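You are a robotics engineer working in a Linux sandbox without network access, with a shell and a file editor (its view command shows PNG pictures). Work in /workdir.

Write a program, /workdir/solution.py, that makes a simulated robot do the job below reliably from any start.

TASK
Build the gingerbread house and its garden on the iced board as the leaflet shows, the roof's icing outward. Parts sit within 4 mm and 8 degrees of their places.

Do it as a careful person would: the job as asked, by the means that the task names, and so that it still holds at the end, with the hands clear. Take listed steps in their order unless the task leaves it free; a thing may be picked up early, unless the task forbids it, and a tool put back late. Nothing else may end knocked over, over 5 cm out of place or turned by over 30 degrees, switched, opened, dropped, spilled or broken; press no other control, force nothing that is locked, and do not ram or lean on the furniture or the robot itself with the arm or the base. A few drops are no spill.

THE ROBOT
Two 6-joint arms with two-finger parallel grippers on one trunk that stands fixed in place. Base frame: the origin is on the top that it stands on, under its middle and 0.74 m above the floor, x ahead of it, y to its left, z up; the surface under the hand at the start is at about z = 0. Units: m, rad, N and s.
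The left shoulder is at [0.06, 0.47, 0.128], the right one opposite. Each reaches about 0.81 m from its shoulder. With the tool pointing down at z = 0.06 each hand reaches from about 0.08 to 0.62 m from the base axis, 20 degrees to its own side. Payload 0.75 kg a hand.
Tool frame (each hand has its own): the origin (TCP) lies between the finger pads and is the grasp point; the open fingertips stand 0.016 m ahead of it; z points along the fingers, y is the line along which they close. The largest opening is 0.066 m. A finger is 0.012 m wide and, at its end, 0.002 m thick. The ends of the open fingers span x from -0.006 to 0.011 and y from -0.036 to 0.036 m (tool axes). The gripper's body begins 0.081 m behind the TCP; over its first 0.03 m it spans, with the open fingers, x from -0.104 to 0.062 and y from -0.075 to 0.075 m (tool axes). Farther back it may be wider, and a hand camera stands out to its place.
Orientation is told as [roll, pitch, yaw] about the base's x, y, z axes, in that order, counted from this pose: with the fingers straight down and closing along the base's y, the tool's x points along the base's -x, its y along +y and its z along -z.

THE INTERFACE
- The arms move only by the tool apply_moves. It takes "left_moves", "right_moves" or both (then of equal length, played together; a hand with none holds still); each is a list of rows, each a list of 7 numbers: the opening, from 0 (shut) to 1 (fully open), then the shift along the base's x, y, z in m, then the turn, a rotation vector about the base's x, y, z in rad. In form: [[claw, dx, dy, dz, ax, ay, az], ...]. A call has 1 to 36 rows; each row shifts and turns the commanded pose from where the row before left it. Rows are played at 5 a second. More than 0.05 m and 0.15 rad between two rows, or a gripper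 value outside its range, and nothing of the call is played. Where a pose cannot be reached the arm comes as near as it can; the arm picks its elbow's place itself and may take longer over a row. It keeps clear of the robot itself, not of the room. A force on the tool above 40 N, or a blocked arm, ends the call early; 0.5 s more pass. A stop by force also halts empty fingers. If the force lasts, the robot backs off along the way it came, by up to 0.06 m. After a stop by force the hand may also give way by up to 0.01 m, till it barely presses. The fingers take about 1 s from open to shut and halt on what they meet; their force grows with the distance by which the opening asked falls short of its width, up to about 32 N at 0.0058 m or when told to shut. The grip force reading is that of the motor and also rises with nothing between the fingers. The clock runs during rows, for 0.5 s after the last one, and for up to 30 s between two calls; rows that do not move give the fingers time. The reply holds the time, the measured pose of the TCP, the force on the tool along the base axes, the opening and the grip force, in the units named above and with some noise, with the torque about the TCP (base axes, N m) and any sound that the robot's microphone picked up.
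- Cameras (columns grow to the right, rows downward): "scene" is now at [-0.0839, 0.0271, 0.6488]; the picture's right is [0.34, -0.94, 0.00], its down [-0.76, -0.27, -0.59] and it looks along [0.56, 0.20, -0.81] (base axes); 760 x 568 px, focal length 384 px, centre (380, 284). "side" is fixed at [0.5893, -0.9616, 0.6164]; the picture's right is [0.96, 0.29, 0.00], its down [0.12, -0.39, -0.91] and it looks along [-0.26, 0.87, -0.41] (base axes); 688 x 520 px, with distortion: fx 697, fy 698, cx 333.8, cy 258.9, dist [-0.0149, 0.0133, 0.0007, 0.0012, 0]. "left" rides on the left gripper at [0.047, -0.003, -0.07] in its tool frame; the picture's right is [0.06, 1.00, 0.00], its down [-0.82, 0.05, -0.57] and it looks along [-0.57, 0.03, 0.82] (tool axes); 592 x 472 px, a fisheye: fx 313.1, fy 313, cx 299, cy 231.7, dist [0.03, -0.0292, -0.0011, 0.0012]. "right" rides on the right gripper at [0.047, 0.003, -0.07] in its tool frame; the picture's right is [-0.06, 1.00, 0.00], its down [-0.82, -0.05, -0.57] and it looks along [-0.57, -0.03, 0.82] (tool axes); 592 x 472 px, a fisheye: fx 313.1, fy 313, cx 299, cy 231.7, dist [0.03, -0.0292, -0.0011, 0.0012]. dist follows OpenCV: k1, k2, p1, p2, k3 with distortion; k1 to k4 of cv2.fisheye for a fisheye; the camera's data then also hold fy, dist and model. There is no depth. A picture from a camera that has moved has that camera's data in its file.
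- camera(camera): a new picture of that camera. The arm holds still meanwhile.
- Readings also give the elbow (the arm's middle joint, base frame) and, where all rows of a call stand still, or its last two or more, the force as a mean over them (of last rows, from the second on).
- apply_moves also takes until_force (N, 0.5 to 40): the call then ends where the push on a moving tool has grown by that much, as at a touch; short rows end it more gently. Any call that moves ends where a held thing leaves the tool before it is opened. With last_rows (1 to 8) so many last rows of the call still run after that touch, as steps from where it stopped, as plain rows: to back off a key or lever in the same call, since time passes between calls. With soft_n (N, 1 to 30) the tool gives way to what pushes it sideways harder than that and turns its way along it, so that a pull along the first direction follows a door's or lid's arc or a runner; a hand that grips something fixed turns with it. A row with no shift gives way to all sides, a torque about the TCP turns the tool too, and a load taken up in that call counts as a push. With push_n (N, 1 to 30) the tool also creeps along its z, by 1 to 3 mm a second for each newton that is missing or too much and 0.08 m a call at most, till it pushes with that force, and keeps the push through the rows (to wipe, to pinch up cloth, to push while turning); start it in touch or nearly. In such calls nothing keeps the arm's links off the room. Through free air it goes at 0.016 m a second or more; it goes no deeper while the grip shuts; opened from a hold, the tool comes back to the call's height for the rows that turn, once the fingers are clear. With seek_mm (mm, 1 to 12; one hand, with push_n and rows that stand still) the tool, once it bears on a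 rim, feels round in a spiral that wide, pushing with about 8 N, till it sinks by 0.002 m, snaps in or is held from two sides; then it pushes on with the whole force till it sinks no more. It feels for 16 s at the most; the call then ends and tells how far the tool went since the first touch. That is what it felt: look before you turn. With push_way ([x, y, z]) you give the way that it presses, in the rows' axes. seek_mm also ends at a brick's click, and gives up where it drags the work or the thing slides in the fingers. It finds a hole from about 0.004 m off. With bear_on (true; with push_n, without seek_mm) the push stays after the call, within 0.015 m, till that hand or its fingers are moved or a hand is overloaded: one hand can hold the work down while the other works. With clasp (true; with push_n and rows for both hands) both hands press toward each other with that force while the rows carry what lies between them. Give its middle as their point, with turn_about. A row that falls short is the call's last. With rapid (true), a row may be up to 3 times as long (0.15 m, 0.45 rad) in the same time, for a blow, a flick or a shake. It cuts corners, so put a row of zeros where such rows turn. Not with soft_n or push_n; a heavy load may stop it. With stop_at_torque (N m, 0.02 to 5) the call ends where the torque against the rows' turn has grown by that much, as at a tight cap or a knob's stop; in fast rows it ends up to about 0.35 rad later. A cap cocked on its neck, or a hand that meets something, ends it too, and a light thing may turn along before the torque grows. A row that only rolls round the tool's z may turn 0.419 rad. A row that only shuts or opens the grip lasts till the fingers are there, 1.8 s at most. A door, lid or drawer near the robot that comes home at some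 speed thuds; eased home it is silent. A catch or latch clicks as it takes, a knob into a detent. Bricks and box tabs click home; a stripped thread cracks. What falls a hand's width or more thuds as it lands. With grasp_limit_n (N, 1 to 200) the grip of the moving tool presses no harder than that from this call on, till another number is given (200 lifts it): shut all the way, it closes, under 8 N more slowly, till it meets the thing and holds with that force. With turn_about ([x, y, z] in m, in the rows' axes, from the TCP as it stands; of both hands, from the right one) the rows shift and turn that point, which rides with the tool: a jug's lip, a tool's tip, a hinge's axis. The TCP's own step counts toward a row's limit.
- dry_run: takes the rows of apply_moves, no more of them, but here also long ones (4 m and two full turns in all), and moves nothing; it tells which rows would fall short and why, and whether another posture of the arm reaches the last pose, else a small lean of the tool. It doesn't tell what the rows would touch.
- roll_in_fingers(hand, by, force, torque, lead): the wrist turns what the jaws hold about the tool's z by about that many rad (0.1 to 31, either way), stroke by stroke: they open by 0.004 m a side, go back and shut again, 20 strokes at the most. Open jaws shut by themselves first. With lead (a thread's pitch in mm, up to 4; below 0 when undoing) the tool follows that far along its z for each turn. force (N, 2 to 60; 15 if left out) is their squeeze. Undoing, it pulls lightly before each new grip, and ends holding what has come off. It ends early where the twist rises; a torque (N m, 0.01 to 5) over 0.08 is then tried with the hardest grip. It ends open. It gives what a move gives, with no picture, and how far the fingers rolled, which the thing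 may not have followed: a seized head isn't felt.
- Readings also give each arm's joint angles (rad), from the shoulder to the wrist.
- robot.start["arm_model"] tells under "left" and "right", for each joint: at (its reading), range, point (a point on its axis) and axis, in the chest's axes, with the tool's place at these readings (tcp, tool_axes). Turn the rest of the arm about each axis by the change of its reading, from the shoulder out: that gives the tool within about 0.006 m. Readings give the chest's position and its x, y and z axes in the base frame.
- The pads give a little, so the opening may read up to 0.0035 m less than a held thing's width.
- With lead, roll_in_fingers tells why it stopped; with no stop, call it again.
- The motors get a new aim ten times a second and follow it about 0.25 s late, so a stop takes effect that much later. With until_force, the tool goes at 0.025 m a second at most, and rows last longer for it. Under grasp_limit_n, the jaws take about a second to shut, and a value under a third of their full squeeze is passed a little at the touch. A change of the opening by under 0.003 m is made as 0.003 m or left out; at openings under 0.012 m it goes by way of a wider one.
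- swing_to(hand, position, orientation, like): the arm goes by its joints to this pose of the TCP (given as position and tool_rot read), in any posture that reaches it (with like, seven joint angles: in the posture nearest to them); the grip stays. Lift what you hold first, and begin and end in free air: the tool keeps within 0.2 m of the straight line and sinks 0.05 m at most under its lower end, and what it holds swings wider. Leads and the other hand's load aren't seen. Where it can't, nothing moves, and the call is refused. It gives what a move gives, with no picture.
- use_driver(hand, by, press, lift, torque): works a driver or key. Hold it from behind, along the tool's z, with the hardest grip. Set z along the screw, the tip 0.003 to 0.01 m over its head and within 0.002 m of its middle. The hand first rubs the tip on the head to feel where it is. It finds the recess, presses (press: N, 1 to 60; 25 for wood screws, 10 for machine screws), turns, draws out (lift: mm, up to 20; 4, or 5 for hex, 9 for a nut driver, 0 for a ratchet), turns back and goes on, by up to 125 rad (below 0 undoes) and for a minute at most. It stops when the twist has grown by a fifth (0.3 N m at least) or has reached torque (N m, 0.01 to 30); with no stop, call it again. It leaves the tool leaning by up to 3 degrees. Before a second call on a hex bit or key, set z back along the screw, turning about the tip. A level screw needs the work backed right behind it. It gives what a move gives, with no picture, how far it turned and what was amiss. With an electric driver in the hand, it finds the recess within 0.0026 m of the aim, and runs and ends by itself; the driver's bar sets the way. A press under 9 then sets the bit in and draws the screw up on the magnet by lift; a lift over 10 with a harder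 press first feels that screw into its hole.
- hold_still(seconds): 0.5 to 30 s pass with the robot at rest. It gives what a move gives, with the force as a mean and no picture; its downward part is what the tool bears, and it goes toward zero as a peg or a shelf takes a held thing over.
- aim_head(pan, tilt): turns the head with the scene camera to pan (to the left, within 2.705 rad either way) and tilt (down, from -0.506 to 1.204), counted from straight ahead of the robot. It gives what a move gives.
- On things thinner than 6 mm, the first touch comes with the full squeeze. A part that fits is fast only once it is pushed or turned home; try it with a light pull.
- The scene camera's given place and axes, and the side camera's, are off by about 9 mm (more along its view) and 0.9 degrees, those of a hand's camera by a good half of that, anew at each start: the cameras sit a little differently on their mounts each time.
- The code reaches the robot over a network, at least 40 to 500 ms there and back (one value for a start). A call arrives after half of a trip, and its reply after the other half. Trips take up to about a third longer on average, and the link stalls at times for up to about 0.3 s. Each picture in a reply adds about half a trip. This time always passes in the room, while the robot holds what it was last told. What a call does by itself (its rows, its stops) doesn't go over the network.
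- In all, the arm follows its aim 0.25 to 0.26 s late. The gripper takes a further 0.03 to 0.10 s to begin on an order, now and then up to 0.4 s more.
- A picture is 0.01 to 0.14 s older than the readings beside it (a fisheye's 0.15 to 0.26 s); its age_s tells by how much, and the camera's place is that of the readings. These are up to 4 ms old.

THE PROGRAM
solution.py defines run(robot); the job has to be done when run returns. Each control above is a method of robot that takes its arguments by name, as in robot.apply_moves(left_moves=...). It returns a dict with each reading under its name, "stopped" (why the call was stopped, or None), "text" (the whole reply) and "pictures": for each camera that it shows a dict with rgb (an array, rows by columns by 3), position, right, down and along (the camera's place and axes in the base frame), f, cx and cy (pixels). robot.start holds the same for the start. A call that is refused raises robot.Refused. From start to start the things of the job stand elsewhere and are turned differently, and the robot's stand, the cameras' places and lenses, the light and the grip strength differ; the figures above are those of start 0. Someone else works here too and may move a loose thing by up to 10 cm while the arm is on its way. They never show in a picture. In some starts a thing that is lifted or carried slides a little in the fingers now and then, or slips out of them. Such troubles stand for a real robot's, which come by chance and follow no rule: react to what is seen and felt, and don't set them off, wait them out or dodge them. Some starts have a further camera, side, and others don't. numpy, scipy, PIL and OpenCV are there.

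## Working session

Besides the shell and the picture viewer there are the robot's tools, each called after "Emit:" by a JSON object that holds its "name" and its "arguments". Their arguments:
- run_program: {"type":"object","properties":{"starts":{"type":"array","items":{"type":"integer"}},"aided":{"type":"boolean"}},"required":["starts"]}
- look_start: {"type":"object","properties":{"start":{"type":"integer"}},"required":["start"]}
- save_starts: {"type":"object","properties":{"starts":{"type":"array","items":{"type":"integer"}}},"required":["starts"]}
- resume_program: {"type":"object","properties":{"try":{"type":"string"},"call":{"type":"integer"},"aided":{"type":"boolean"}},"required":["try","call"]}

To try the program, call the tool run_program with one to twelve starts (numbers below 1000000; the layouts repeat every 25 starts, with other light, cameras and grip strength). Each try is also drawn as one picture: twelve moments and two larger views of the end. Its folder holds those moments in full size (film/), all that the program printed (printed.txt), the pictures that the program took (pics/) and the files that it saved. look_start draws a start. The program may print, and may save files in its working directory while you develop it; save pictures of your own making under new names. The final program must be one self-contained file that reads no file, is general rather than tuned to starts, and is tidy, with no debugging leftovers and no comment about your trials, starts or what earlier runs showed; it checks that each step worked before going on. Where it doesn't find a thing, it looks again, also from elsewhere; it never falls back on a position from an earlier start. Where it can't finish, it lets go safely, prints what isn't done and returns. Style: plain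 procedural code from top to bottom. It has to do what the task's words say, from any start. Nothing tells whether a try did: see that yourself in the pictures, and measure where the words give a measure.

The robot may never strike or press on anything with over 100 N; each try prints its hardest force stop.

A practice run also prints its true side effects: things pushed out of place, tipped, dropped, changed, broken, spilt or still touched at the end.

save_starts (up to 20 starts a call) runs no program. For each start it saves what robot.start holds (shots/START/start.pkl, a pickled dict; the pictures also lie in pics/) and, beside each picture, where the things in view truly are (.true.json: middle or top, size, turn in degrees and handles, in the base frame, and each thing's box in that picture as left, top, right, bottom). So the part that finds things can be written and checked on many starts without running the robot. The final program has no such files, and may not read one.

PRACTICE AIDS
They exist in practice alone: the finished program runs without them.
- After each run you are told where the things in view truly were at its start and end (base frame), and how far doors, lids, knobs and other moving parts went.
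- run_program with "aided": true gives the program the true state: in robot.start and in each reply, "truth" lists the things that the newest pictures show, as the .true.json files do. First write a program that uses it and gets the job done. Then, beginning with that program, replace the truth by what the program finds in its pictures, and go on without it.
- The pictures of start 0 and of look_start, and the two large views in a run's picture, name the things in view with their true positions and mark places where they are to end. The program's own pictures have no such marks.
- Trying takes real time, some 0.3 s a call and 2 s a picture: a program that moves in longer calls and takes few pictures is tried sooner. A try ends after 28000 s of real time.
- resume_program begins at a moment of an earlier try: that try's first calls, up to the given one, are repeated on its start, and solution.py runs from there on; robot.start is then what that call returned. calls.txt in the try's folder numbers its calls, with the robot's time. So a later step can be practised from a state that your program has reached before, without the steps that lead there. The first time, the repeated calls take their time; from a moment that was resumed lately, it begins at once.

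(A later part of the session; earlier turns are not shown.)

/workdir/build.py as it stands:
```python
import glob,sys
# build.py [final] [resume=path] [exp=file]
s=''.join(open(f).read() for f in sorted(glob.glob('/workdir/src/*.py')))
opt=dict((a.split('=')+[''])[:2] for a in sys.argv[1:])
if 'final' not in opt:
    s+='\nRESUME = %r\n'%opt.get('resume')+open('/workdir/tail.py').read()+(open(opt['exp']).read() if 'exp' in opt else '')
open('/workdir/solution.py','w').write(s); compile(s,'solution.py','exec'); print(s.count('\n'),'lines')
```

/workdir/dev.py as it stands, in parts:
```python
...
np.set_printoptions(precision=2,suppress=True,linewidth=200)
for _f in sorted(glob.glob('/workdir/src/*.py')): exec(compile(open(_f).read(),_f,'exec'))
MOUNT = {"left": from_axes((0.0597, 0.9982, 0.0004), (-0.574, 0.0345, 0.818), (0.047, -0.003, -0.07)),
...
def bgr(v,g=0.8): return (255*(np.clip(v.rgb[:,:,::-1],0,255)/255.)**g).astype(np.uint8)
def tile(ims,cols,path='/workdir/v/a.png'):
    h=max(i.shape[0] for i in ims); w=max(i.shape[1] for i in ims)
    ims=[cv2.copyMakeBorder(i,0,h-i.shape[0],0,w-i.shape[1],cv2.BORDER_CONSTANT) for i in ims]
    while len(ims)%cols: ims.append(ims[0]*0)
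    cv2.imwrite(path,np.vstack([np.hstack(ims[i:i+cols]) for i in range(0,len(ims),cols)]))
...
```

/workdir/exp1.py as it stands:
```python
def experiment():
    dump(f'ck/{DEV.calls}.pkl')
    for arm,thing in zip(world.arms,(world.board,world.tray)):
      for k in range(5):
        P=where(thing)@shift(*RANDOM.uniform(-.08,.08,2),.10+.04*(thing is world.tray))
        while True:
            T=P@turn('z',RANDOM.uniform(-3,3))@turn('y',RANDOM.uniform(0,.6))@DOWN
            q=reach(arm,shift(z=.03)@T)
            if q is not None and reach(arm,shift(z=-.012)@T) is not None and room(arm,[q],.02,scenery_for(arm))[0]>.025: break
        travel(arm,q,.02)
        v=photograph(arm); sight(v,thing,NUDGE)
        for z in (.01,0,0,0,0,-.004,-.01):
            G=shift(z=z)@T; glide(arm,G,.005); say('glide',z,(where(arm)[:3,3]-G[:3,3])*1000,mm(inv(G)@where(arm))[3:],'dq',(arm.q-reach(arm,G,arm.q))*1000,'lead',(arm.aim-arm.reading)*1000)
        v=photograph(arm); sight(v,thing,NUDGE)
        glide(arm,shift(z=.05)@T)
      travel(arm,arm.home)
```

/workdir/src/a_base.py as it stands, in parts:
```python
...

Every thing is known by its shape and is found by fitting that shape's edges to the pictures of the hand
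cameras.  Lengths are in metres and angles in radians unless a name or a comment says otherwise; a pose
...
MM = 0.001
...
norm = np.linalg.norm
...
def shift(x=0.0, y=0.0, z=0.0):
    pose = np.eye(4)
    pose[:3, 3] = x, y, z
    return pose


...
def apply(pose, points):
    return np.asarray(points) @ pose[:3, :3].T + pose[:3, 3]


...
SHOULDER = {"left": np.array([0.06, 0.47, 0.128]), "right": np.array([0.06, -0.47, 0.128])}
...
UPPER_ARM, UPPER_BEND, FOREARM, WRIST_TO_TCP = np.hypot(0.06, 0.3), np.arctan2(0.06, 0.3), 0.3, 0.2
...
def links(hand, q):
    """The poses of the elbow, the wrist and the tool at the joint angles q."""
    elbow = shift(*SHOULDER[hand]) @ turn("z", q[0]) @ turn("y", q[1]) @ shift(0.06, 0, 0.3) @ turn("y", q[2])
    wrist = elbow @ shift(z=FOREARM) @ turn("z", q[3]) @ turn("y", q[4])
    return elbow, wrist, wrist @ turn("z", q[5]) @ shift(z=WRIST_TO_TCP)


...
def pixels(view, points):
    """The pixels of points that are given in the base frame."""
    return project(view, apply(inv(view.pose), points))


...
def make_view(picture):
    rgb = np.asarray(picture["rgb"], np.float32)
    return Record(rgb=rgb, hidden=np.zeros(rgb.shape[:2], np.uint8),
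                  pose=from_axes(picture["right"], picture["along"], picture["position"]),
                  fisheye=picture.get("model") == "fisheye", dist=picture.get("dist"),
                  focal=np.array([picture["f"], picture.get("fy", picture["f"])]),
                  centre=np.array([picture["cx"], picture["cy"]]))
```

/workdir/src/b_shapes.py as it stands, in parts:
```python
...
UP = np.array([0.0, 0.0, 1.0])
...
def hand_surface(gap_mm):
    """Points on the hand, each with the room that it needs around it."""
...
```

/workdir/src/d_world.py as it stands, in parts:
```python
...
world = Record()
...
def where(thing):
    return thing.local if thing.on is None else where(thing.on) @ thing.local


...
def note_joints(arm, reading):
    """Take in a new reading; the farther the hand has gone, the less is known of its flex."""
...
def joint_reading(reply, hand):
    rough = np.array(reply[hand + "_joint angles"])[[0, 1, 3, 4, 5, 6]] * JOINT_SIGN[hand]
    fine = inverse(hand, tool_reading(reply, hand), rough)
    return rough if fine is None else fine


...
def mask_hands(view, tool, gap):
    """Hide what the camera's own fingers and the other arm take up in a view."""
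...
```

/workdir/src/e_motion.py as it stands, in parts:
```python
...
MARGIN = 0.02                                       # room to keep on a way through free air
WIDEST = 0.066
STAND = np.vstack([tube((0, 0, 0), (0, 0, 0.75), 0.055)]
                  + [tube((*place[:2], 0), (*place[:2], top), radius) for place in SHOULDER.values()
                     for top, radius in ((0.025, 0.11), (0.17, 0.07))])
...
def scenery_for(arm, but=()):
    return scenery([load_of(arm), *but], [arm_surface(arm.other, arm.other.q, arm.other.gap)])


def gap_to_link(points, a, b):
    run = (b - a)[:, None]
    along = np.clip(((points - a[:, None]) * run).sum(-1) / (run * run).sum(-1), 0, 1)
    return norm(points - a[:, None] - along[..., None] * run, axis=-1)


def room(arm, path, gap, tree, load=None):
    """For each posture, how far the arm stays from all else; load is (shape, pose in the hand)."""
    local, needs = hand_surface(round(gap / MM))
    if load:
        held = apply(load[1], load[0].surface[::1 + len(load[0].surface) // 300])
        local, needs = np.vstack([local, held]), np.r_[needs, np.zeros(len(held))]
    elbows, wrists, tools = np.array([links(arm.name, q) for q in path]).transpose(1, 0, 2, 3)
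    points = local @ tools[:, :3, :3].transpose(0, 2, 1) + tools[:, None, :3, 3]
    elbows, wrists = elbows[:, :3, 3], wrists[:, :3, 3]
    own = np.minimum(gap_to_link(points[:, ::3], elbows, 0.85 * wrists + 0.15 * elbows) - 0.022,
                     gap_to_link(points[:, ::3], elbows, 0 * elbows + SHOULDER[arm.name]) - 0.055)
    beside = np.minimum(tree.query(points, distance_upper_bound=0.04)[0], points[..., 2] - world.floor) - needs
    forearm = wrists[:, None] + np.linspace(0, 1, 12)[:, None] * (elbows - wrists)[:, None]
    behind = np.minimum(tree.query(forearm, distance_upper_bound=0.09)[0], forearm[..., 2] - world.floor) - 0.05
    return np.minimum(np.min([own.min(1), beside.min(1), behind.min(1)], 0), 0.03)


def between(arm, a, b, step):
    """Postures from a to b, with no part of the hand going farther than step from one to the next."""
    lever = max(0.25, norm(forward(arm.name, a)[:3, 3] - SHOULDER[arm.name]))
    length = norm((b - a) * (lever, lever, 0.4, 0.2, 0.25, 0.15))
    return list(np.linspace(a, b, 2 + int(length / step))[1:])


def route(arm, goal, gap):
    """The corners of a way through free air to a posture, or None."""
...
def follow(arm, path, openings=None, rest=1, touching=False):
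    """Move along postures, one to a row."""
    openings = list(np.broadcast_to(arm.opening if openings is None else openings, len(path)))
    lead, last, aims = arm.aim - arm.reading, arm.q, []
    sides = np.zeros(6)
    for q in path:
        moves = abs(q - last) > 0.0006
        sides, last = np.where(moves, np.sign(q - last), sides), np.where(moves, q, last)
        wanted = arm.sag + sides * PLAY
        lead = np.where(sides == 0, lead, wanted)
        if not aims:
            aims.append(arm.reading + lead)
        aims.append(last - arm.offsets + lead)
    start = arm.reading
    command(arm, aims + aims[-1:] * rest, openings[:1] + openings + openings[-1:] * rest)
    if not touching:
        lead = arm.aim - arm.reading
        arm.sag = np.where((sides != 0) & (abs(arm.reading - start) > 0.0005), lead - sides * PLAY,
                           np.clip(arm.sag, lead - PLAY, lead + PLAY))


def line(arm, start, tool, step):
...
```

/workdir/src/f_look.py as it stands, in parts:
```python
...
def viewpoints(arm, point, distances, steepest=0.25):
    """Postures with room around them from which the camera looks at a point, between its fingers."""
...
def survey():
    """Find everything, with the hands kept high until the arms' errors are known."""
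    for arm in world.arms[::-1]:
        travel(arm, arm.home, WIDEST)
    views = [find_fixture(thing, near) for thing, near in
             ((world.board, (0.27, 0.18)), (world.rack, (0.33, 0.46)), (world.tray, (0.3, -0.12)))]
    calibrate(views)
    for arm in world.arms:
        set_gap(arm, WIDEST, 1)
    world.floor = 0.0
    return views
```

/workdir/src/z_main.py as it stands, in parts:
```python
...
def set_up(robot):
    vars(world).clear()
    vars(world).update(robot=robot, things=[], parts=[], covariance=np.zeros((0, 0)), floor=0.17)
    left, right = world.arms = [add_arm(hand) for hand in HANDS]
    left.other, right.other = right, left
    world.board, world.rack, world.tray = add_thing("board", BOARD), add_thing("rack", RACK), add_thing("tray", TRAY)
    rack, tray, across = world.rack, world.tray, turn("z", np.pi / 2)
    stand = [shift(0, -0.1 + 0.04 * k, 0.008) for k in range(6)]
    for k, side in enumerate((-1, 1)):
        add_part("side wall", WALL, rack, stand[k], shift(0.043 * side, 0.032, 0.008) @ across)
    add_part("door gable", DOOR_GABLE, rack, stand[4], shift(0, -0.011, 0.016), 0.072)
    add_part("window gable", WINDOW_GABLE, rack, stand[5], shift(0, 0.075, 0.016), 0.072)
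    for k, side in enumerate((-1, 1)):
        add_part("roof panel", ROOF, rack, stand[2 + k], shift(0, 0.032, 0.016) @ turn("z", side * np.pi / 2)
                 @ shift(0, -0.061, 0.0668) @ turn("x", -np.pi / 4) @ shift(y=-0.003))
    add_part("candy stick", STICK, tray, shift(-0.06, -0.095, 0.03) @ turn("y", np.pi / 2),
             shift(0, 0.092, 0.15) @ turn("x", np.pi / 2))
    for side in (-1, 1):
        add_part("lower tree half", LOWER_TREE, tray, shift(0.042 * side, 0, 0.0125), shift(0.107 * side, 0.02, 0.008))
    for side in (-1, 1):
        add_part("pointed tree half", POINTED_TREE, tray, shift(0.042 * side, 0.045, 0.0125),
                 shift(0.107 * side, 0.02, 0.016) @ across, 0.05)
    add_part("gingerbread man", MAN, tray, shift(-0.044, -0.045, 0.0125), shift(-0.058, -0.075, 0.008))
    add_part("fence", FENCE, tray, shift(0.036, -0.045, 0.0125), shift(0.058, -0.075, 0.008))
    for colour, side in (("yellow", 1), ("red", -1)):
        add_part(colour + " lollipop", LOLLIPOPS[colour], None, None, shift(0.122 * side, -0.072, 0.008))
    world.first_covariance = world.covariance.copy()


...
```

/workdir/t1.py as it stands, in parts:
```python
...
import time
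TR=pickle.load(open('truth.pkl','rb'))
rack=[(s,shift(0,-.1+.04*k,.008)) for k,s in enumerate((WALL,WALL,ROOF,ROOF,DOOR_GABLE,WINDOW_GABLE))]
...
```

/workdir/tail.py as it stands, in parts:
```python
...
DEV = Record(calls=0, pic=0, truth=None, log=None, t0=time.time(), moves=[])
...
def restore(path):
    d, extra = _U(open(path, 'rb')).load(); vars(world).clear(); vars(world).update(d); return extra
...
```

Emit:
{"name": "run_program", "arguments": {"starts": [0]}}

```text
start 0: the program ran to its end; ended at 50 s after 15 calls; force stops 0; side effects: none; picture: runs/009_start0/film.png
truly, at the start (base frame, m): iced house board middle [0.227, 0.148, 0.008], turned 93.0 degrees; gingerbread side wall middle [0.245, 0.432, 0.048], turned -83.0 degrees; gingerbread roof panel middle [0.325, 0.442, 0.05], turned -83.0 degrees; gingerbread door gable middle [0.404, 0.452, 0.07], turned -83.0 degrees; lower tree half middle [0.341, -0.083, 0.042], turned -91.0 degrees; pointed tree half middle [0.386, -0.083, 0.051], turned -91.0 degrees; gingerbread side wall middle [0.285, 0.437, 0.048], turned -83.0 degrees; gingerbread roof panel middle [0.364, 0.447, 0.05], turned -83.0 degrees; gingerbread window gable middle [0.444, 0.458, 0.07], turned -83.0 degrees; lower tree half middle [0.34, -0.167, 0.042], turned -91.0 degrees; pointed tree half middle [0.385, -0.167, 0.051], turned -91.0 degrees; gingerbread man middle [0.296, -0.08, 0.047], turned -91.0 degrees; gingerbread fence middle [0.295, -0.16, 0.034], turned -91.0 degrees; lollipop middle [0.382, 0.071, 0.009], turned 118.0 degrees; lollipop middle [0.494, -0.142, 0.009], turned 35.0 degrees; striped candy stick middle [0.246, -0.124, 0.03], turned -91.0 degrees
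truly, at the end (base frame, m): iced house board middle [0.227, 0.148, 0.008], turned 93.0 degrees; gingerbread side wall middle [0.245, 0.432, 0.048], turned -83.0 degrees; gingerbread roof panel middle [0.325, 0.442, 0.05], turned -83.0 degrees; gingerbread door gable middle [0.404, 0.452, 0.07], turned -83.0 degrees; lower tree half middle [0.341, -0.083, 0.042], turned -91.0 degrees; pointed tree half middle [0.386, -0.083, 0.051], turned -91.0 degrees; gingerbread side wall middle [0.285, 0.437, 0.048], turned -83.0 degrees; gingerbread roof panel middle [0.364, 0.447, 0.05], turned -83.0 degrees; gingerbread window gable middle [0.444, 0.458, 0.07], turned -83.0 degrees; lower tree half middle [0.34, -0.167, 0.042], turned -91.0 degrees; pointed tree half middle [0.385, -0.167, 0.051], turned -91.0 degrees; gingerbread man middle [0.296, -0.08, 0.047], turned -91.0 degrees; gingerbread fence middle [0.295, -0.16, 0.034], turned -91.0 degrees; lollipop middle [0.382, 0.071, 0.009], turned 118.0 degrees; lollipop middle [0.494, -0.142, 0.009], turned 35.0 degrees; striped candy stick middle [0.246, -0.124, 0.03], turned -91.0 degrees
      ~^^^^^^^^^^^^
  File "solution.py", line 1265, in _
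    t = time.process_time(); g(arm, goal, *a); say(f'travel {arm.name}', mm(where(arm))[:3], 'err', mm(inv(forward(arm.name, goal)) @ arm.on.local), f'cpu {time.process_time() - t:.1f}')
                             ~^^^^^^^^^^^^^^^
  File "solution.py", line 1023, in travel
    follow(arm, path, gap)
    ~~~~~~^^^^^^^^^^^^^^^^
  File "solution.py", line 978, in follow
    command(arm, aims + aims[-1:] * rest, openings[:1] + openings + openings[-1:] * rest)
    ~~~~~~~^^^^^^^^^^^^^^^^^^^^^^^^^^^^^^^^^^^^^^^^^^^^^^^^^^^^^^^^^^^^^^^^^^^^^^^^^^^^^^
  File "solution.py", line 961, in command
    raise Trouble(f"the {arm.name} arm was stopped: {reply['stopped']}")
<run_path>.Trouble: the left arm was stopped: stopped in row 30 (left hand): the arm was blocked (upper arm on something outside); the commanded pose is now the measured one

calls 15 real 34 cpu 6 sim 49.9
```

```bash
cd /workdir && cat runs/009_start0/log.txt | head -40; cat runs/009_start0/calls.txt | cut -c1-200; wc -l src/*
```

```text
[2] REPLY None ["right hand out of reach, approached as far as the arm can: row 1 (row 1: the arm can't take that pose from this posture; short by 0.008 m and 0.017 rad)"]
[3] travel right [ -14.4 -255.1  680.6] err [ 314.4    44.9  -410.6   -85.15  -16.98  -57.85] cpu 0.5
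[4] travel left [299.5 300.3 271.4] err [ 0.5   0.3  -1.4   0.34 -0.   -0.11] cpu 0.0
[5] travel left [203.  298.  227.4] err [ 0.05  0.87 -0.82  0.04 -0.98 -0.13] cpu 0.1
[6]   fingers 6l 190/0.97 [-1.2   5.46 -7.66 -0.4   0.11  0.21]
[6]   discover 6l board True 424/0.85 241/0.49 441/0.88 422/0.84 [213.45 146.58  -0.01  -0.     0.    91.85]
[7] travel left [241.39 479.84 231.31] err [-1.35 -3.6  -1.37  1.68 -2.01  0.98] cpu 0.0
[8]   fingers 8l 184/0.94 [-1.25  5.48 -7.71 -0.4   0.14  0.21]
[8]   discover 8l rack True 614/0.77 352/0.40 350/0.40 612/0.77 [335.26 442.04   0.09  -0.01   0.   -83.07]
[9] REPLY None ["right hand out of reach, approached as far as the arm can: row 2 (row 2: the arm can't take that pose from this posture; short by 0.005 m and 0.017 rad)"]
[9] travel right [ -12.6 -269.3  652.2] err [ 207.89 -196.7  -409.84  -62.04   28.13 -102.5 ] cpu 0.0
[10]   fingers 10r 195/0.99 [-0.17  2.42 -5.82 -0.19 -0.13  0.34]
[10]   discover 10r tray False 0/0.00 0/0.00 0/0.00 0/0.00 
[11] REPLY None ["right hand out of reach, approached as far as the arm can: row 1 (row 1: the arm can't take that pose from this posture; short by 0.011 m and 0.087 rad)"]
[11] travel right [ -10.  -268.2  650.2] err [ 167.85  -94.21 -408.24  -60.52   31.89  -93.34] cpu 0.0
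[12]   fingers 12r 195/0.99 [-0.16  2.42 -5.84 -0.2  -0.14  0.35]
[12]   discover 12r tray False 0/0.00 0/0.00 0/0.00 0/0.00 
[13] travel left [251.2   80.79 218.94] err [-9.24  8.06  6.32  1.11 -1.05  0.71] cpu 0.0
[14]   fingers 14l 190/0.97 [-1.25  5.49 -7.7  -0.39  0.14  0.22]
[14]   discover 14l tray True 592/0.77 593/0.77 590/0.77 330/0.56 [ 332.27 -121.45   -0.01   -0.      0.01  -90.41]
[15] REPLY stopped in row 30 (left hand): the arm was blocked (upper arm on something outside); the commanded pose is now the measured one []
[15] Traceback (most recent call last):
  File "solution.py", line 1279, in run
    _run(_Robot(robot))
    ~~~~^^^^^^^^^^^^^^^
  File "solution.py", line 1186, in run
    survey()
    ~~~~~~^^
  File "solution.py", line 1240, in <lambda>
    globals()[name] = lambda *a, **k: f(g, *a, **k)
                                      ~^^^^^^^^^^^^
  File "solution.py", line 1268, in _
    r = g()
  File "solution.py", line 1125, in survey
    calibrate(views)
    ~~~~~~~~~^^^^^^^
  File "solution.py", line 1099, in calibrate
    travel(arm, taken[-1], (WIDEST, 0.04, WIDEST)[k % 3])
    ~~~~~~^^^^^^^^^^^^^^^^^^^^^^^^^^^^^^^^^^^^^^^^^^^^^^^
  File "solution.py", line 1240, in <lambda>
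1 8.3 s apply_moves
2 9.4 s apply_moves
3 11.4 s apply_moves
4 13.2 s apply_moves
5 21.0 s apply_moves
6 21.3 s camera
7 29.4 s apply_moves
8 29.7 s camera
9 32.3 s apply_moves
10 32.7 s camera
11 34.4 s apply_moves
12 34.6 s camera
13 41.2 s apply_moves
14 41.6 s camera
15 49.9 s apply_moves
  189 src/a_base.py
  201 src/b_shapes.py
  221 src/c_vision.py
  229 src/d_world.py
  183 src/e_motion.py
  106 src/f_look.py
   57 src/z_main.py
 1186 total
```

View /workdir/runs/009_start0/film.png

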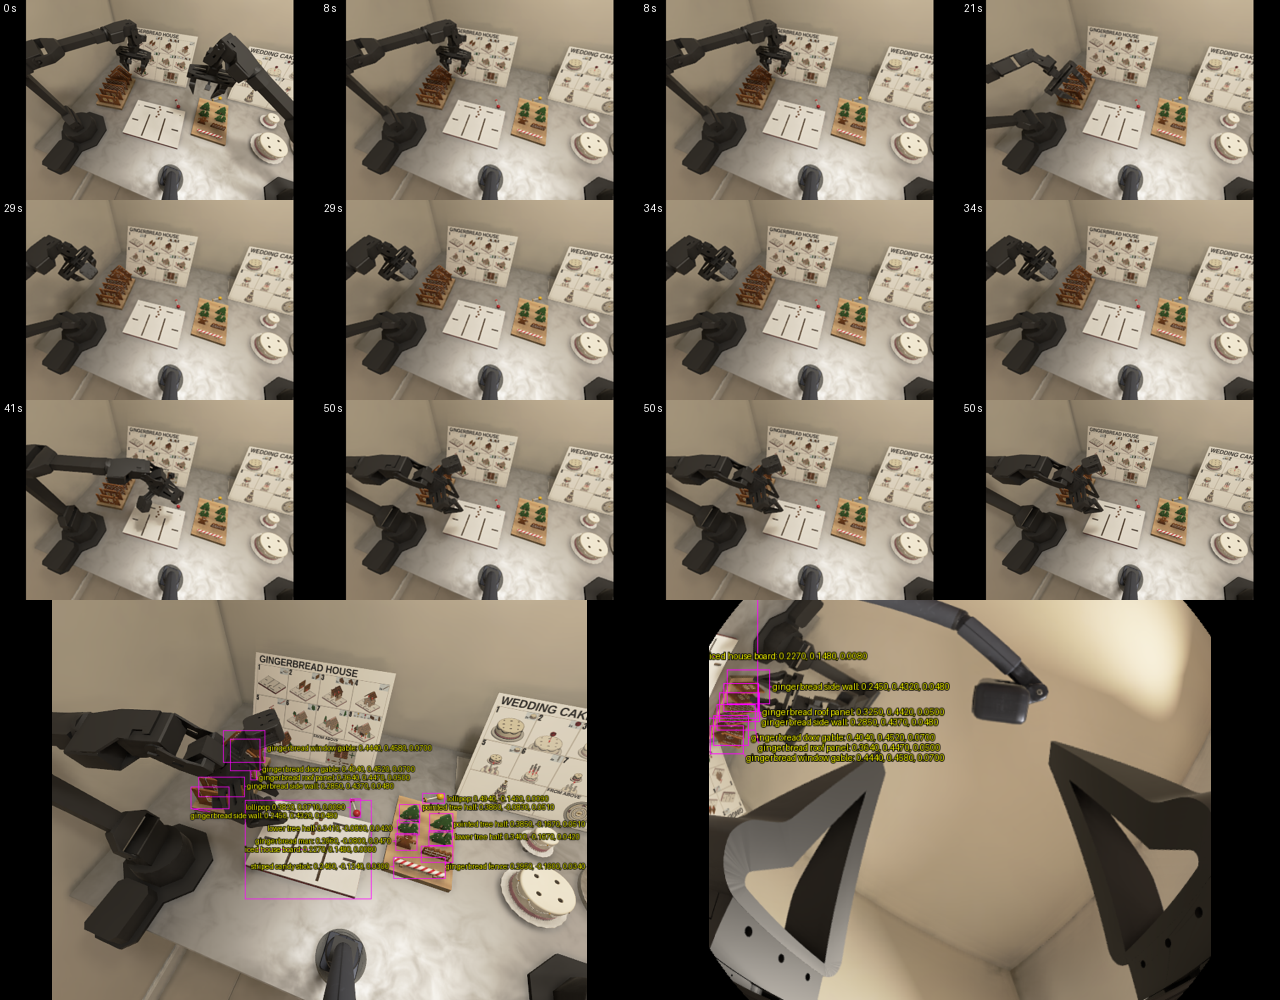

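```bash
cd /workdir && cat > dv.py <<'EOF'
# load src + dev tail offline
import glob,pickle,json,sys,os
import numpy as np
RESUME=None
for _f in sorted(glob.glob('/workdir/src/*.py'))+['/workdir/tail.py']: exec(compile(open(_f).read(),_f,'exec'))
DEV.log=sys.stdout
from PIL import Image
def rd(n): return glob.glob(f'/workdir/runs/{int(n):03d}_*')[0]
def load(n,call):
    v=restore(f'{rd(n)}/st/{call}.pkl')
    v.rgb=np.asarray(Image.open(glob.glob(f'{rd(n)}/pics/{call:03d}_{v.arm.name}.png')[0]).convert('RGB'),np.float32)
    mask_hands(v,where(v.arm),v.gap); return v
def bgr(v,g=0.8): return (255*(np.clip(v.rgb[:,:,::-1],0,255)/255.)**g).astype(np.uint8)
def tile(ims,cols,path='/workdir/v/a.png'):
    h=max(i.shape[0] for i in ims); w=max(i.shape[1] for i in ims)
    ims=[cv2.copyMakeBorder(i,0,h-i.shape[0],0,w-i.shape[1],cv2.BORDER_CONSTANT) for i in ims]
    while len(ims)%cols: ims.append(ims[0]*0)
    cv2.imwrite(path,np.vstack([np.hstack(ims[i:i+cols]) for i in range(0,len(ims),cols)]))
def draw(v,fits,k=2,crop=None):
    im=bgr(v); im[v.hidden>0]=im[v.hidden>0]//4*3+np.uint8([30,0,0]); im=cv2.resize(im,None,fx=k,fy=k,interpolation=cv2.INTER_CUBIC)
    for f in fits:
        if not hasattr(f,'outline'): continue
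        for s,ok in zip(f.outline.spots,f.found): cv2.circle(im,tuple(np.int32((s+.5)*k*4-2)),4,(255,255,0) if ok else (255,0,255),-1,cv2.LINE_AA,2)
    if crop: im=im[int(crop[1]*k):int(crop[3]*k),int(crop[0]*k):int(crop[2]*k)]
    cv2.putText(im,str(v.call),(5,22),0,0.7,(0,255,255),2)
    return im
class Fake:
    def __init__(s,n): s.start=pickle.load(open(f'/workdir/shots/{n}/start.pkl','rb'))
EOF
python - <<'EOF'
from dv import *
M=pickle.load(open(rd(9)+'/moves.pkl','rb'))
for m in M:
    e=links(m[1],m[5])[0]
    print(m[0],m[1],m[2],m[5],'elbow',e[:3,3]*1000,(links(m[1],m[5])[0]@shift(-.06))[:3,3]*1000)
set_up(Fake(0)); a=world.arms[1]; print(a.q,a.home,room(a,between(a,a.q,a.home,.04),.066,scenery_for(a))*1000)
for s in range(0,25,3):
    d=Fake(s).start; print(s,d['left_position'],d['right_position'],joint_reading(d,'left'),joint_reading(d,'right'))
EOF
python - <<'EOF'
import sys; sys.path.insert(0,'/workdir')
from dv import *
tile([cv2.resize(cv2.imread(glob.glob(f'/workdir/shots/{s}/pics/*scene.png')[0]),(380,284)) for s in range(12)],4)
EOF
```

```text
1 right 36 [ 1.17 -0.57  1.02  0.68  1.37  0.38] elbow [  17.34 -571.42  413.47] [  -3.53 -621.03  440.  ]
2 right 36 [ 0.91 -0.61  1.05  0.96  1.46  0.31] elbow [ -15.6  -567.08  408.11] [ -49.04 -610.01  433.37]
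3 right 6 [ 1.37 -0.42  0.78  0.63  1.42  0.55] elbow [  46.31 -537.1   426.18] [  35.06 -592.29  446.86]
4 left 5 [-0.61 -0.21  1.66 -0.    1.69 -0.62] elbow [ 56.06 472.77 433.9 ] [ 49.93 477.09 493.43]
5 left 34 [-0.46 -0.81  2.36 -0.52  1.18 -1.42] elbow [-99.06 547.87 377.47] [-100.5   548.58  437.45]
7 left 32 [-0.1  -0.86  2.27  0.14  1.32  1.81] elbow [-126.3   487.91  370.02] [-135.34  488.78  429.33]
9 right 18 [ 1.94 -0.55  0.96 -0.02  1.34  0.84] elbow [  97.85 -567.73  415.43] [ 117.65 -618.86  439.78]
11 right 21 [ 1.78 -0.55  0.96  0.14  1.35  0.77] elbow [  81.67 -571.97  415.63] [  93.06 -625.59  440.02]
13 left 25 [-1.19 -0.08  1.8   0.2   0.87  2.38] elbow [ 73.07 437.36 431.91] [ 76.27 429.37 491.29]
15 left 36 [-1.4  -0.57  2.08  0.21  1.01 -0.52] elbow [ 40.82 580.96 412.47] [ 40.19 584.61 472.35]
[1.09 0.6  0.57 0.   1.99 1.09] [ 0.62 -0.21  1.66  0.    1.69  0.62] [-2.53 -1.58 -0.59  0.43  1.49  2.56  3.66  4.78  5.92  7.07  7.72  8.1   8.52  8.98  9.49 10.04 10.62]
0 [0.3545, 0.2952, 0.2137] [0.2868, -0.0352, 0.26] [-0.54 -0.05  1.67  0.    1.53 -0.53] [1.09 0.6  0.57 0.   1.99 1.09]
3 [0.2935, 0.2983, 0.3109] [0.3486, -0.0529, 0.2105] [-0.63 -0.19  1.5   0.    1.85 -0.63] [0.97 0.6  0.74 0.   1.82 0.96]
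6 [0.3377, 0.3747, 0.2981] [0.3955, -0.4706, 0.2035] [-0.33 -0.19  1.54  0.    1.8  -0.33] [-0.   -0.07  1.73 -0.    1.49 -0.  ]
9 [0.2983, 0.2939, 0.3301] [0.3519, -0.0285, 0.2101] [-0.64 -0.15  1.39  0.    1.91 -0.64] [0.99 0.79 0.4  0.   1.97 0.98]
12 [0.3138, 0.2771, 0.3222] [0.3419, -0.0853, 0.2115] [-0.65 -0.08  1.35  0.    1.89 -0.65] [0.94 0.44 1.   0.   1.71 0.93]
15 [0.2716, 0.2268, 0.3332] [0.3518, -0.0298, 0.2103] [-0.86 -0.05  1.28  0.    1.93 -0.85] [0.99 0.77 0.43 0.   1.96 0.98]
18 [0.3056, 0.2859, 0.3166] [0.3955, -0.4709, 0.2036] [-0.64 -0.13  1.42  0.    1.87 -0.64] [-0.   -0.07  1.73 -0.    1.49 -0.  ]
21 [0.3661, 0.3881, 0.2785] [0.2894, -0.0001, 0.2107] [-0.26 -0.12  1.54  0.    1.74 -0.26] [1.12 0.71 0.54 0.   1.91 1.11]
24 [0.2956, 0.3379, 0.319] [0.3955, -0.471, 0.2033] [-0.51 -0.25  1.53 -0.    1.87 -0.51] [-0.   -0.07  1.73 -0.    1.49 -0.  ]
```

View /workdir/v/a.png

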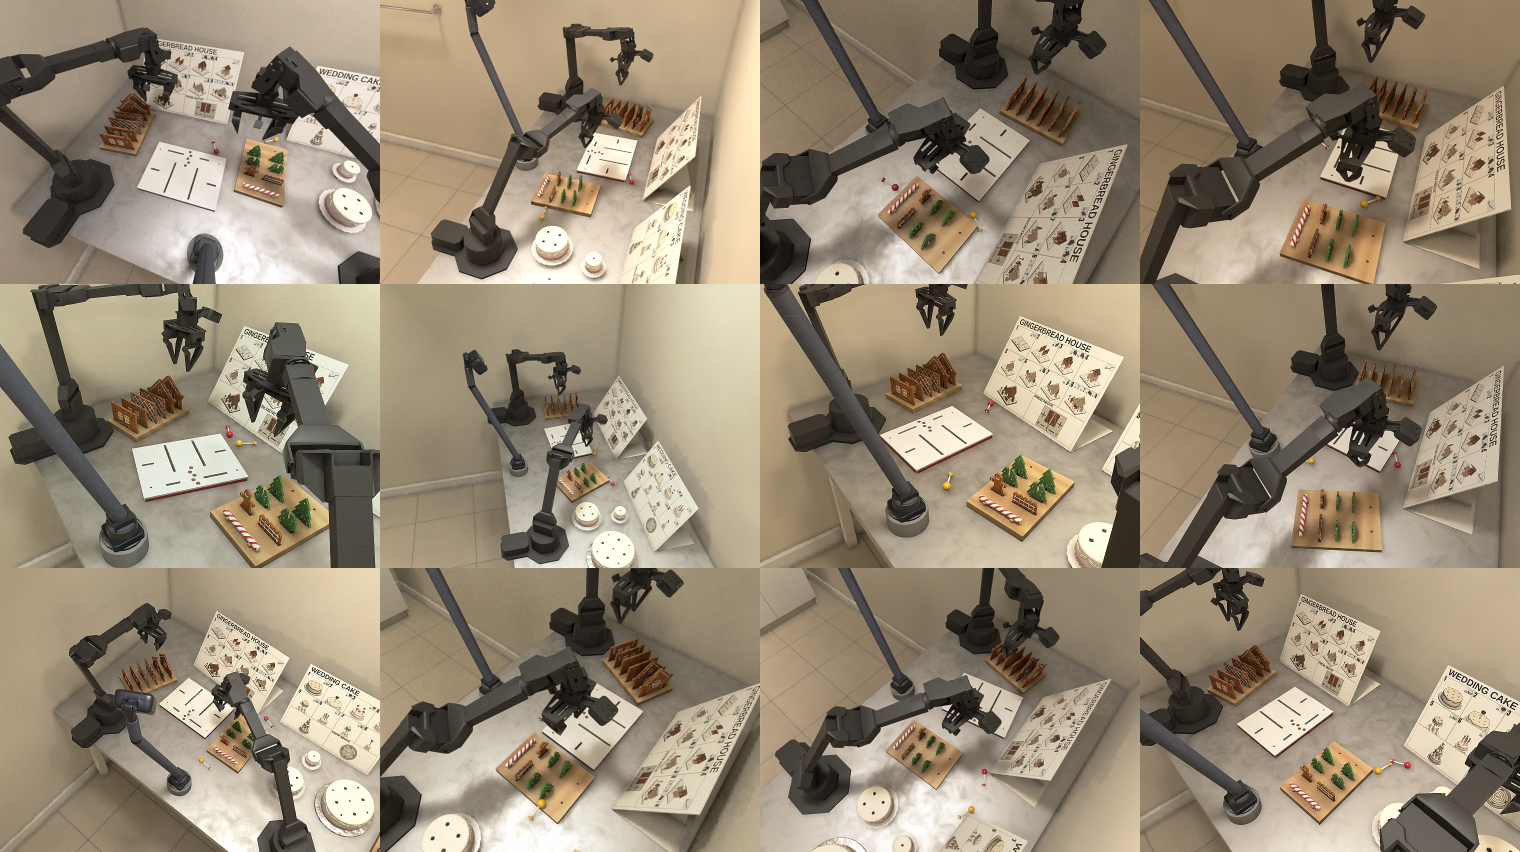

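```bash
cd /workdir && python - <<'EOF'
from dv import *
ims=[]
for s in (0,1,4,5,8,11,13,14,16,20):
    v=make_view(Fake(s).start['pictures']['scene'])
    X,Y=np.meshgrid(np.arange(.95,-.3,-.004),np.arange(.85,-.85,-.004),indexing='ij')
    uv=pixels(v,np.stack([X,Y,0*X],-1)).astype(np.float32)
    im=cv2.remap(bgr(v,1),uv[...,0],uv[...,1],cv2.INTER_CUBIC)
    for y in(.65,-.65): im[::4,int((.85-y)/.004)]=(0,0,255)
    for x in(.75,-.1): im[int((.95-x)/.004),::4]=(0,0,255)
    cv2.putText(im,str(s),(5,20),0,.7,(0,255,255),2); ims.append(im)
tile(ims,4)
EOF
```

```text
(no output)
```

View /workdir/v/a.png

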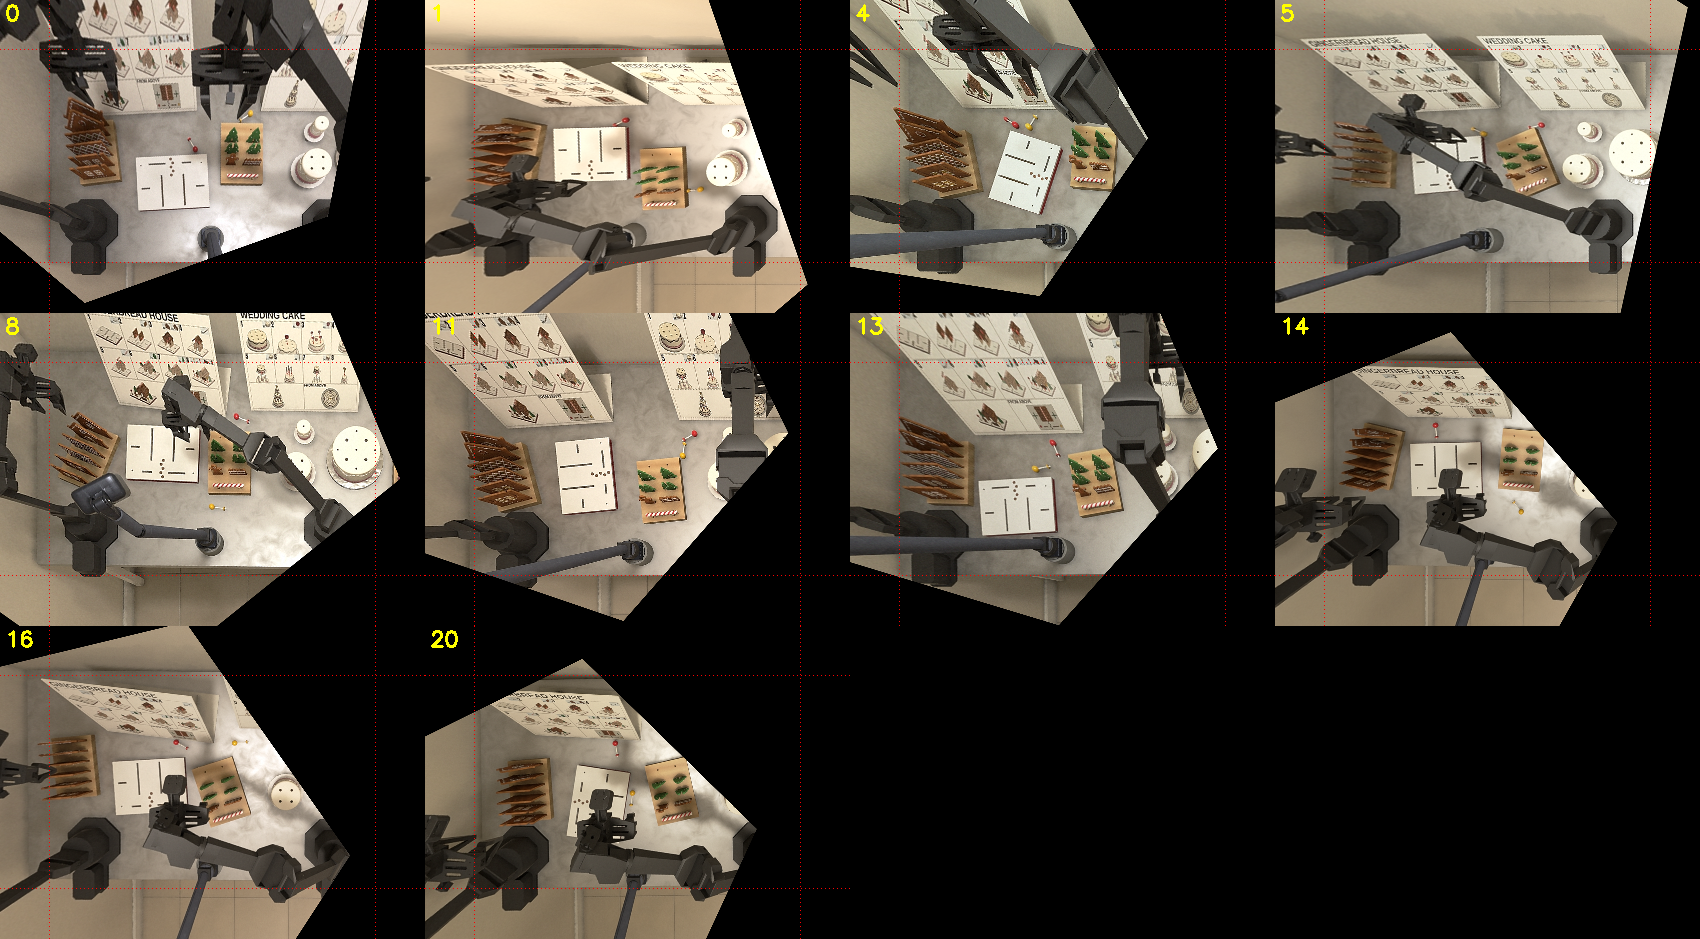

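```bash
cd /workdir && python - <<'EOF'
from dv import *
ims=[]
T=pickle.load(open('truth.pkl','rb'))
for s in range(25):
    v=make_view(Fake(s).start['pictures']['scene'])
    X,Y=np.meshgrid(np.arange(.8,-.2,-.003),np.arange(.8,.4,-.0025),indexing='ij')
    uv=pixels(v,np.stack([X,Y,0*X],-1)).astype(np.float32)
    im=cv2.remap(bgr(v,1),uv[...,0],uv[...,1],cv2.INTER_CUBIC).astype(np.float32)
    lab=cv2.cvtColor(im/255,cv2.COLOR_BGR2Lab); m=lab[...,0]>1
    b=cv2.GaussianBlur(lab[...,2]/(lab[...,0]+5),(0,0),1); lo,hi=np.percentile(b[m],(15,70)); im=np.uint8(np.clip((b-lo)/(hi-lo),0,1)[...,None]*128+im*.6)
    for y in(.65,.6): im[::4,int((.8-y)/.0025)]=(0,0,255)
    cv2.putText(im,str(s),(5,20),0,.7,(0,255,255),2); ims.append(im)
tile(ims,9)
print([round(max(t['centre'][1] for t in T[s]),2) for s in range(25)])
print([round([t['yaw'] for t in T[s] if 'board' in t['name']][0]) for s in range(25)])
EOF
```

```text
[0.46, 0.46, 0.44, 0.46, 0.45, 0.46, 0.52, 0.47, 0.51, 0.45, 0.44, 0.53, 0.43, 0.42, 0.47, 0.41, 0.55, 0.48, 0.45, 0.47, 0.43, 0.47, 0.47, 0.48, 0.5]
[93, -88, -89, -89, -19, -86, -179, 169, -92, -90, 12, 5, -7, 93, -88, -89, -86, -88, -23, -88, 170, -90, 86, 90, -87]
```

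View /workdir/v/a.png

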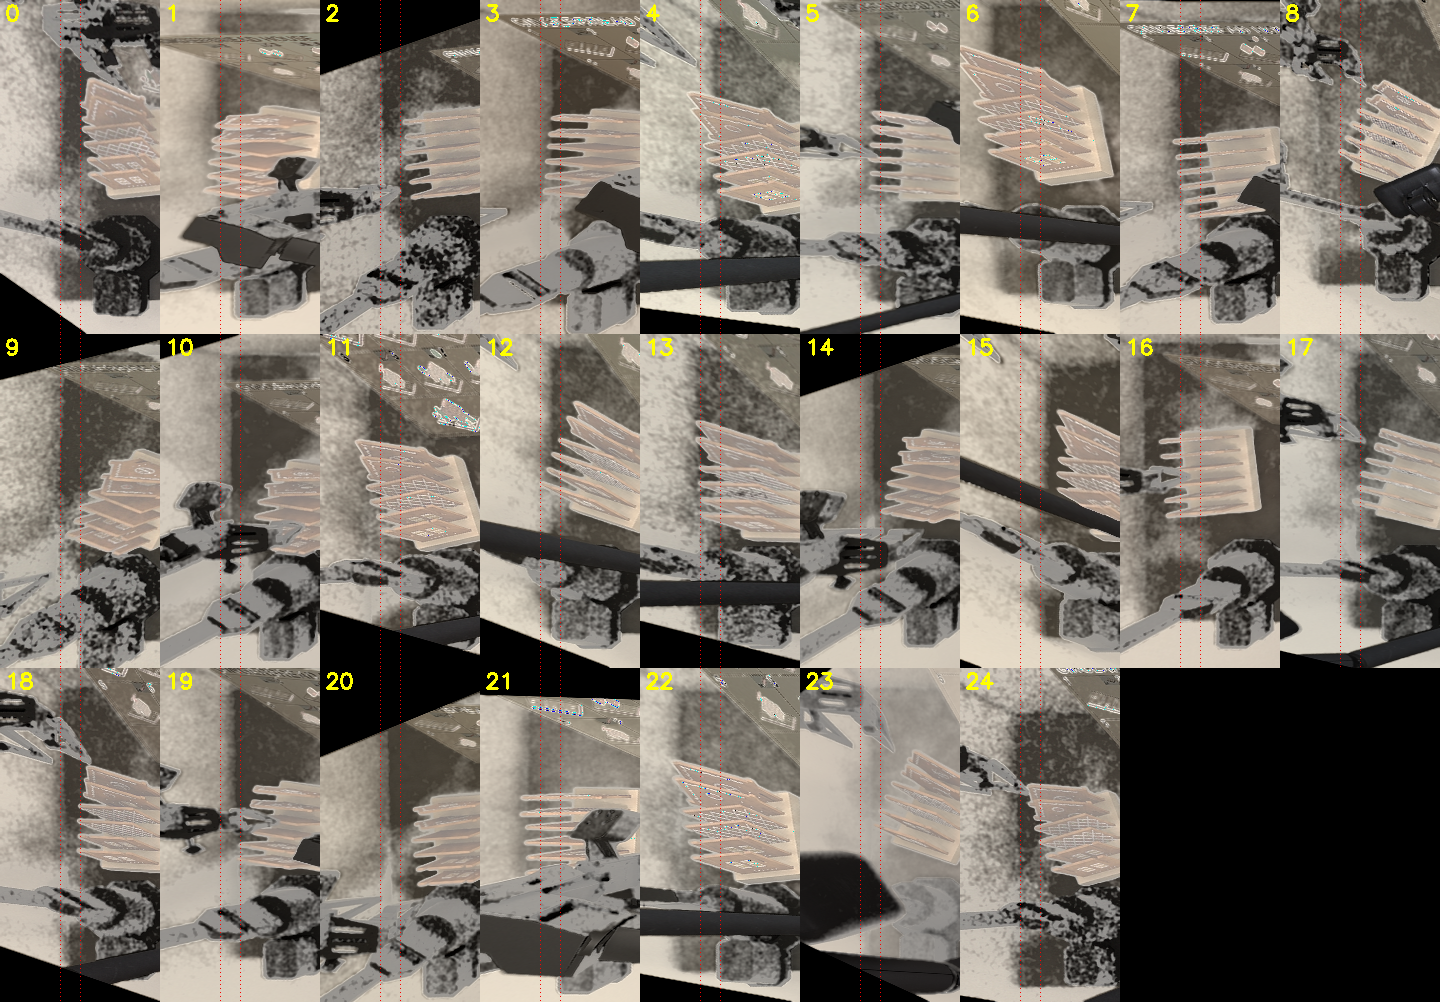

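```bash
cd /workdir && python - <<'EOF'
s=open('src/e_motion.py').read()
a=s.index('def room('); b=s.index('def between(')
s=s[:a]+'''def room_at(points, tree, farthest):
    """How far points are from the scenery, the table and the room's walls."""
    return np.min([tree.query(points, distance_upper_bound=farthest)[0], points[..., 2] - world.floor,
                   world.side_wall - points[..., 1], BACK_WALL - points[..., 0]], 0)


def room(arm, path, gap, tree, load=None):
    """For each posture, how far the arm stays from all else; load is (shape, pose in the hand)."""
    local, needs = hand_surface(round(gap / MM))
    if load:
        held = apply(load[1], load[0].surface[::1 + len(load[0].surface) // 300])
        local, needs = np.vstack([local, held]), np.r_[needs, np.zeros(len(held))]
    elbows, wrists, tools = np.array([links(arm.name, q) for q in path]).transpose(1, 0, 2, 3)
    points = local @ tools[:, :3, :3].transpose(0, 2, 1) + tools[:, None, :3, 3]
    elbows, wrists = elbows[:, :3, 3], wrists[:, :3, 3]
    far = points[:, norm(local + WRIST_TO_TCP * UP, axis=1) > 0.1][:, ::3]
    own = np.minimum(gap_to_link(far, elbows, wrists) - 0.02, gap_to_link(far, elbows, 0 * elbows + SHOULDER[arm.name]) - 0.06)
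    forearm = wrists[:, None] + np.linspace(0, 1, 12)[:, None] * (elbows - wrists)[:, None]
    heel = SHOULDER[arm.name][1] + 0.3 * np.sin(np.array(path)[:, 1]) * np.sin(np.array(path)[:, 0])
    return np.min([own.min(1), (room_at(points, tree, 0.04) - needs).min(1), room_at(forearm, tree, 0.08).min(1) - 0.045,
                   world.side_wall - heel - 0.03], 0).clip(max=0.03)


'''+s[b:]
s=s.replace('WIDEST = 0.066\n','WIDEST = 0.066\nBACK_WALL = 0.68\n')
s=s.replace('''    if not touching:
        lead = arm.aim - arm.reading
''','''    lead = arm.aim - arm.reading
    if abs(lead).max() > 0.12:
        arm.aim = arm.reading + arm.sag
    elif not touching:
''')
open('src/e_motion.py','w').write(s)
s=open('src/z_main.py').read()
s=s.replace('floor=0.17)','floor=0.17, side_wall=0.595)')
open('src/z_main.py','w').write(s)
s=open('src/f_look.py').read()
s=s.replace("    world.floor = 0.0\n","    world.floor = 0.0\n    world.side_wall = 0.6\n")
open('src/f_look.py','w').write(s)
EOF
python - <<'EOF'
from dv import *
for s in range(25):
    set_up(Fake(s)); o=[]
    for a in world.arms[::-1]:
        t=time.time(); r=route(a,a.home,.066); o.append((len(r),round(time.time()-t,2))); note_joints(a,a.home)
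    print(s,o,[len(viewpoints(a,np.array(p),(.33,.42),.85)) for a,p in((world.arms[0],(.27,.18,0)),(world.arms[0],(.33,.46,0)),(world.arms[1],(.3,-.12,0)))] if s<3 else '',end='; ')
EOF
python build.py exp=exp1.py
```

```text
0 [(1, 0.02), (1, 0.0)] [40, 40, 40]; 1 [(1, 0.01), (1, 0.0)] [40, 40, 40]; 2 [(1, 0.01), (1, 0.0)] [40, 40, 40]; 3 [(1, 0.01), (1, 0.0)] ; 4 [(1, 0.02), (1, 0.0)] ; 5 [(1, 0.01), (1, 0.01)] ; 6 [(1, 0.01), (1, 0.0)] ; 7 [(1, 0.02), (1, 0.0)] ; 8 [(1, 0.01), (1, 0.01)] ; 9 [(1, 0.02), (1, 0.0)] ; 10 [(1, 0.01), (1, 0.0)] ; 11 [(1, 0.01), (1, 0.0)] ; 12 [(1, 0.01), (1, 0.0)] ; 13 [(1, 0.01), (1, 0.0)] ; 14 [(1, 0.02), (1, 0.0)] ; 15 [(1, 0.02), (1, 0.01)] ; 16 [(1, 0.02), (1, 0.01)] ; 17 [(1, 0.01), (1, 0.0)] ; 18 [(1, 0.01), (1, 0.0)] ; 19 [(1, 0.02), (1, 0.0)] ; 20 [(1, 0.02), (1, 0.0)] ; 21 [(1, 0.02), (1, 0.0)] ; 22 [(1, 0.01), (1, 0.01)] ; 23 [(1, 0.02), (1, 0.0)] ; 24 [(1, 0.01), (1, 0.0)] ; 1310 lines
```

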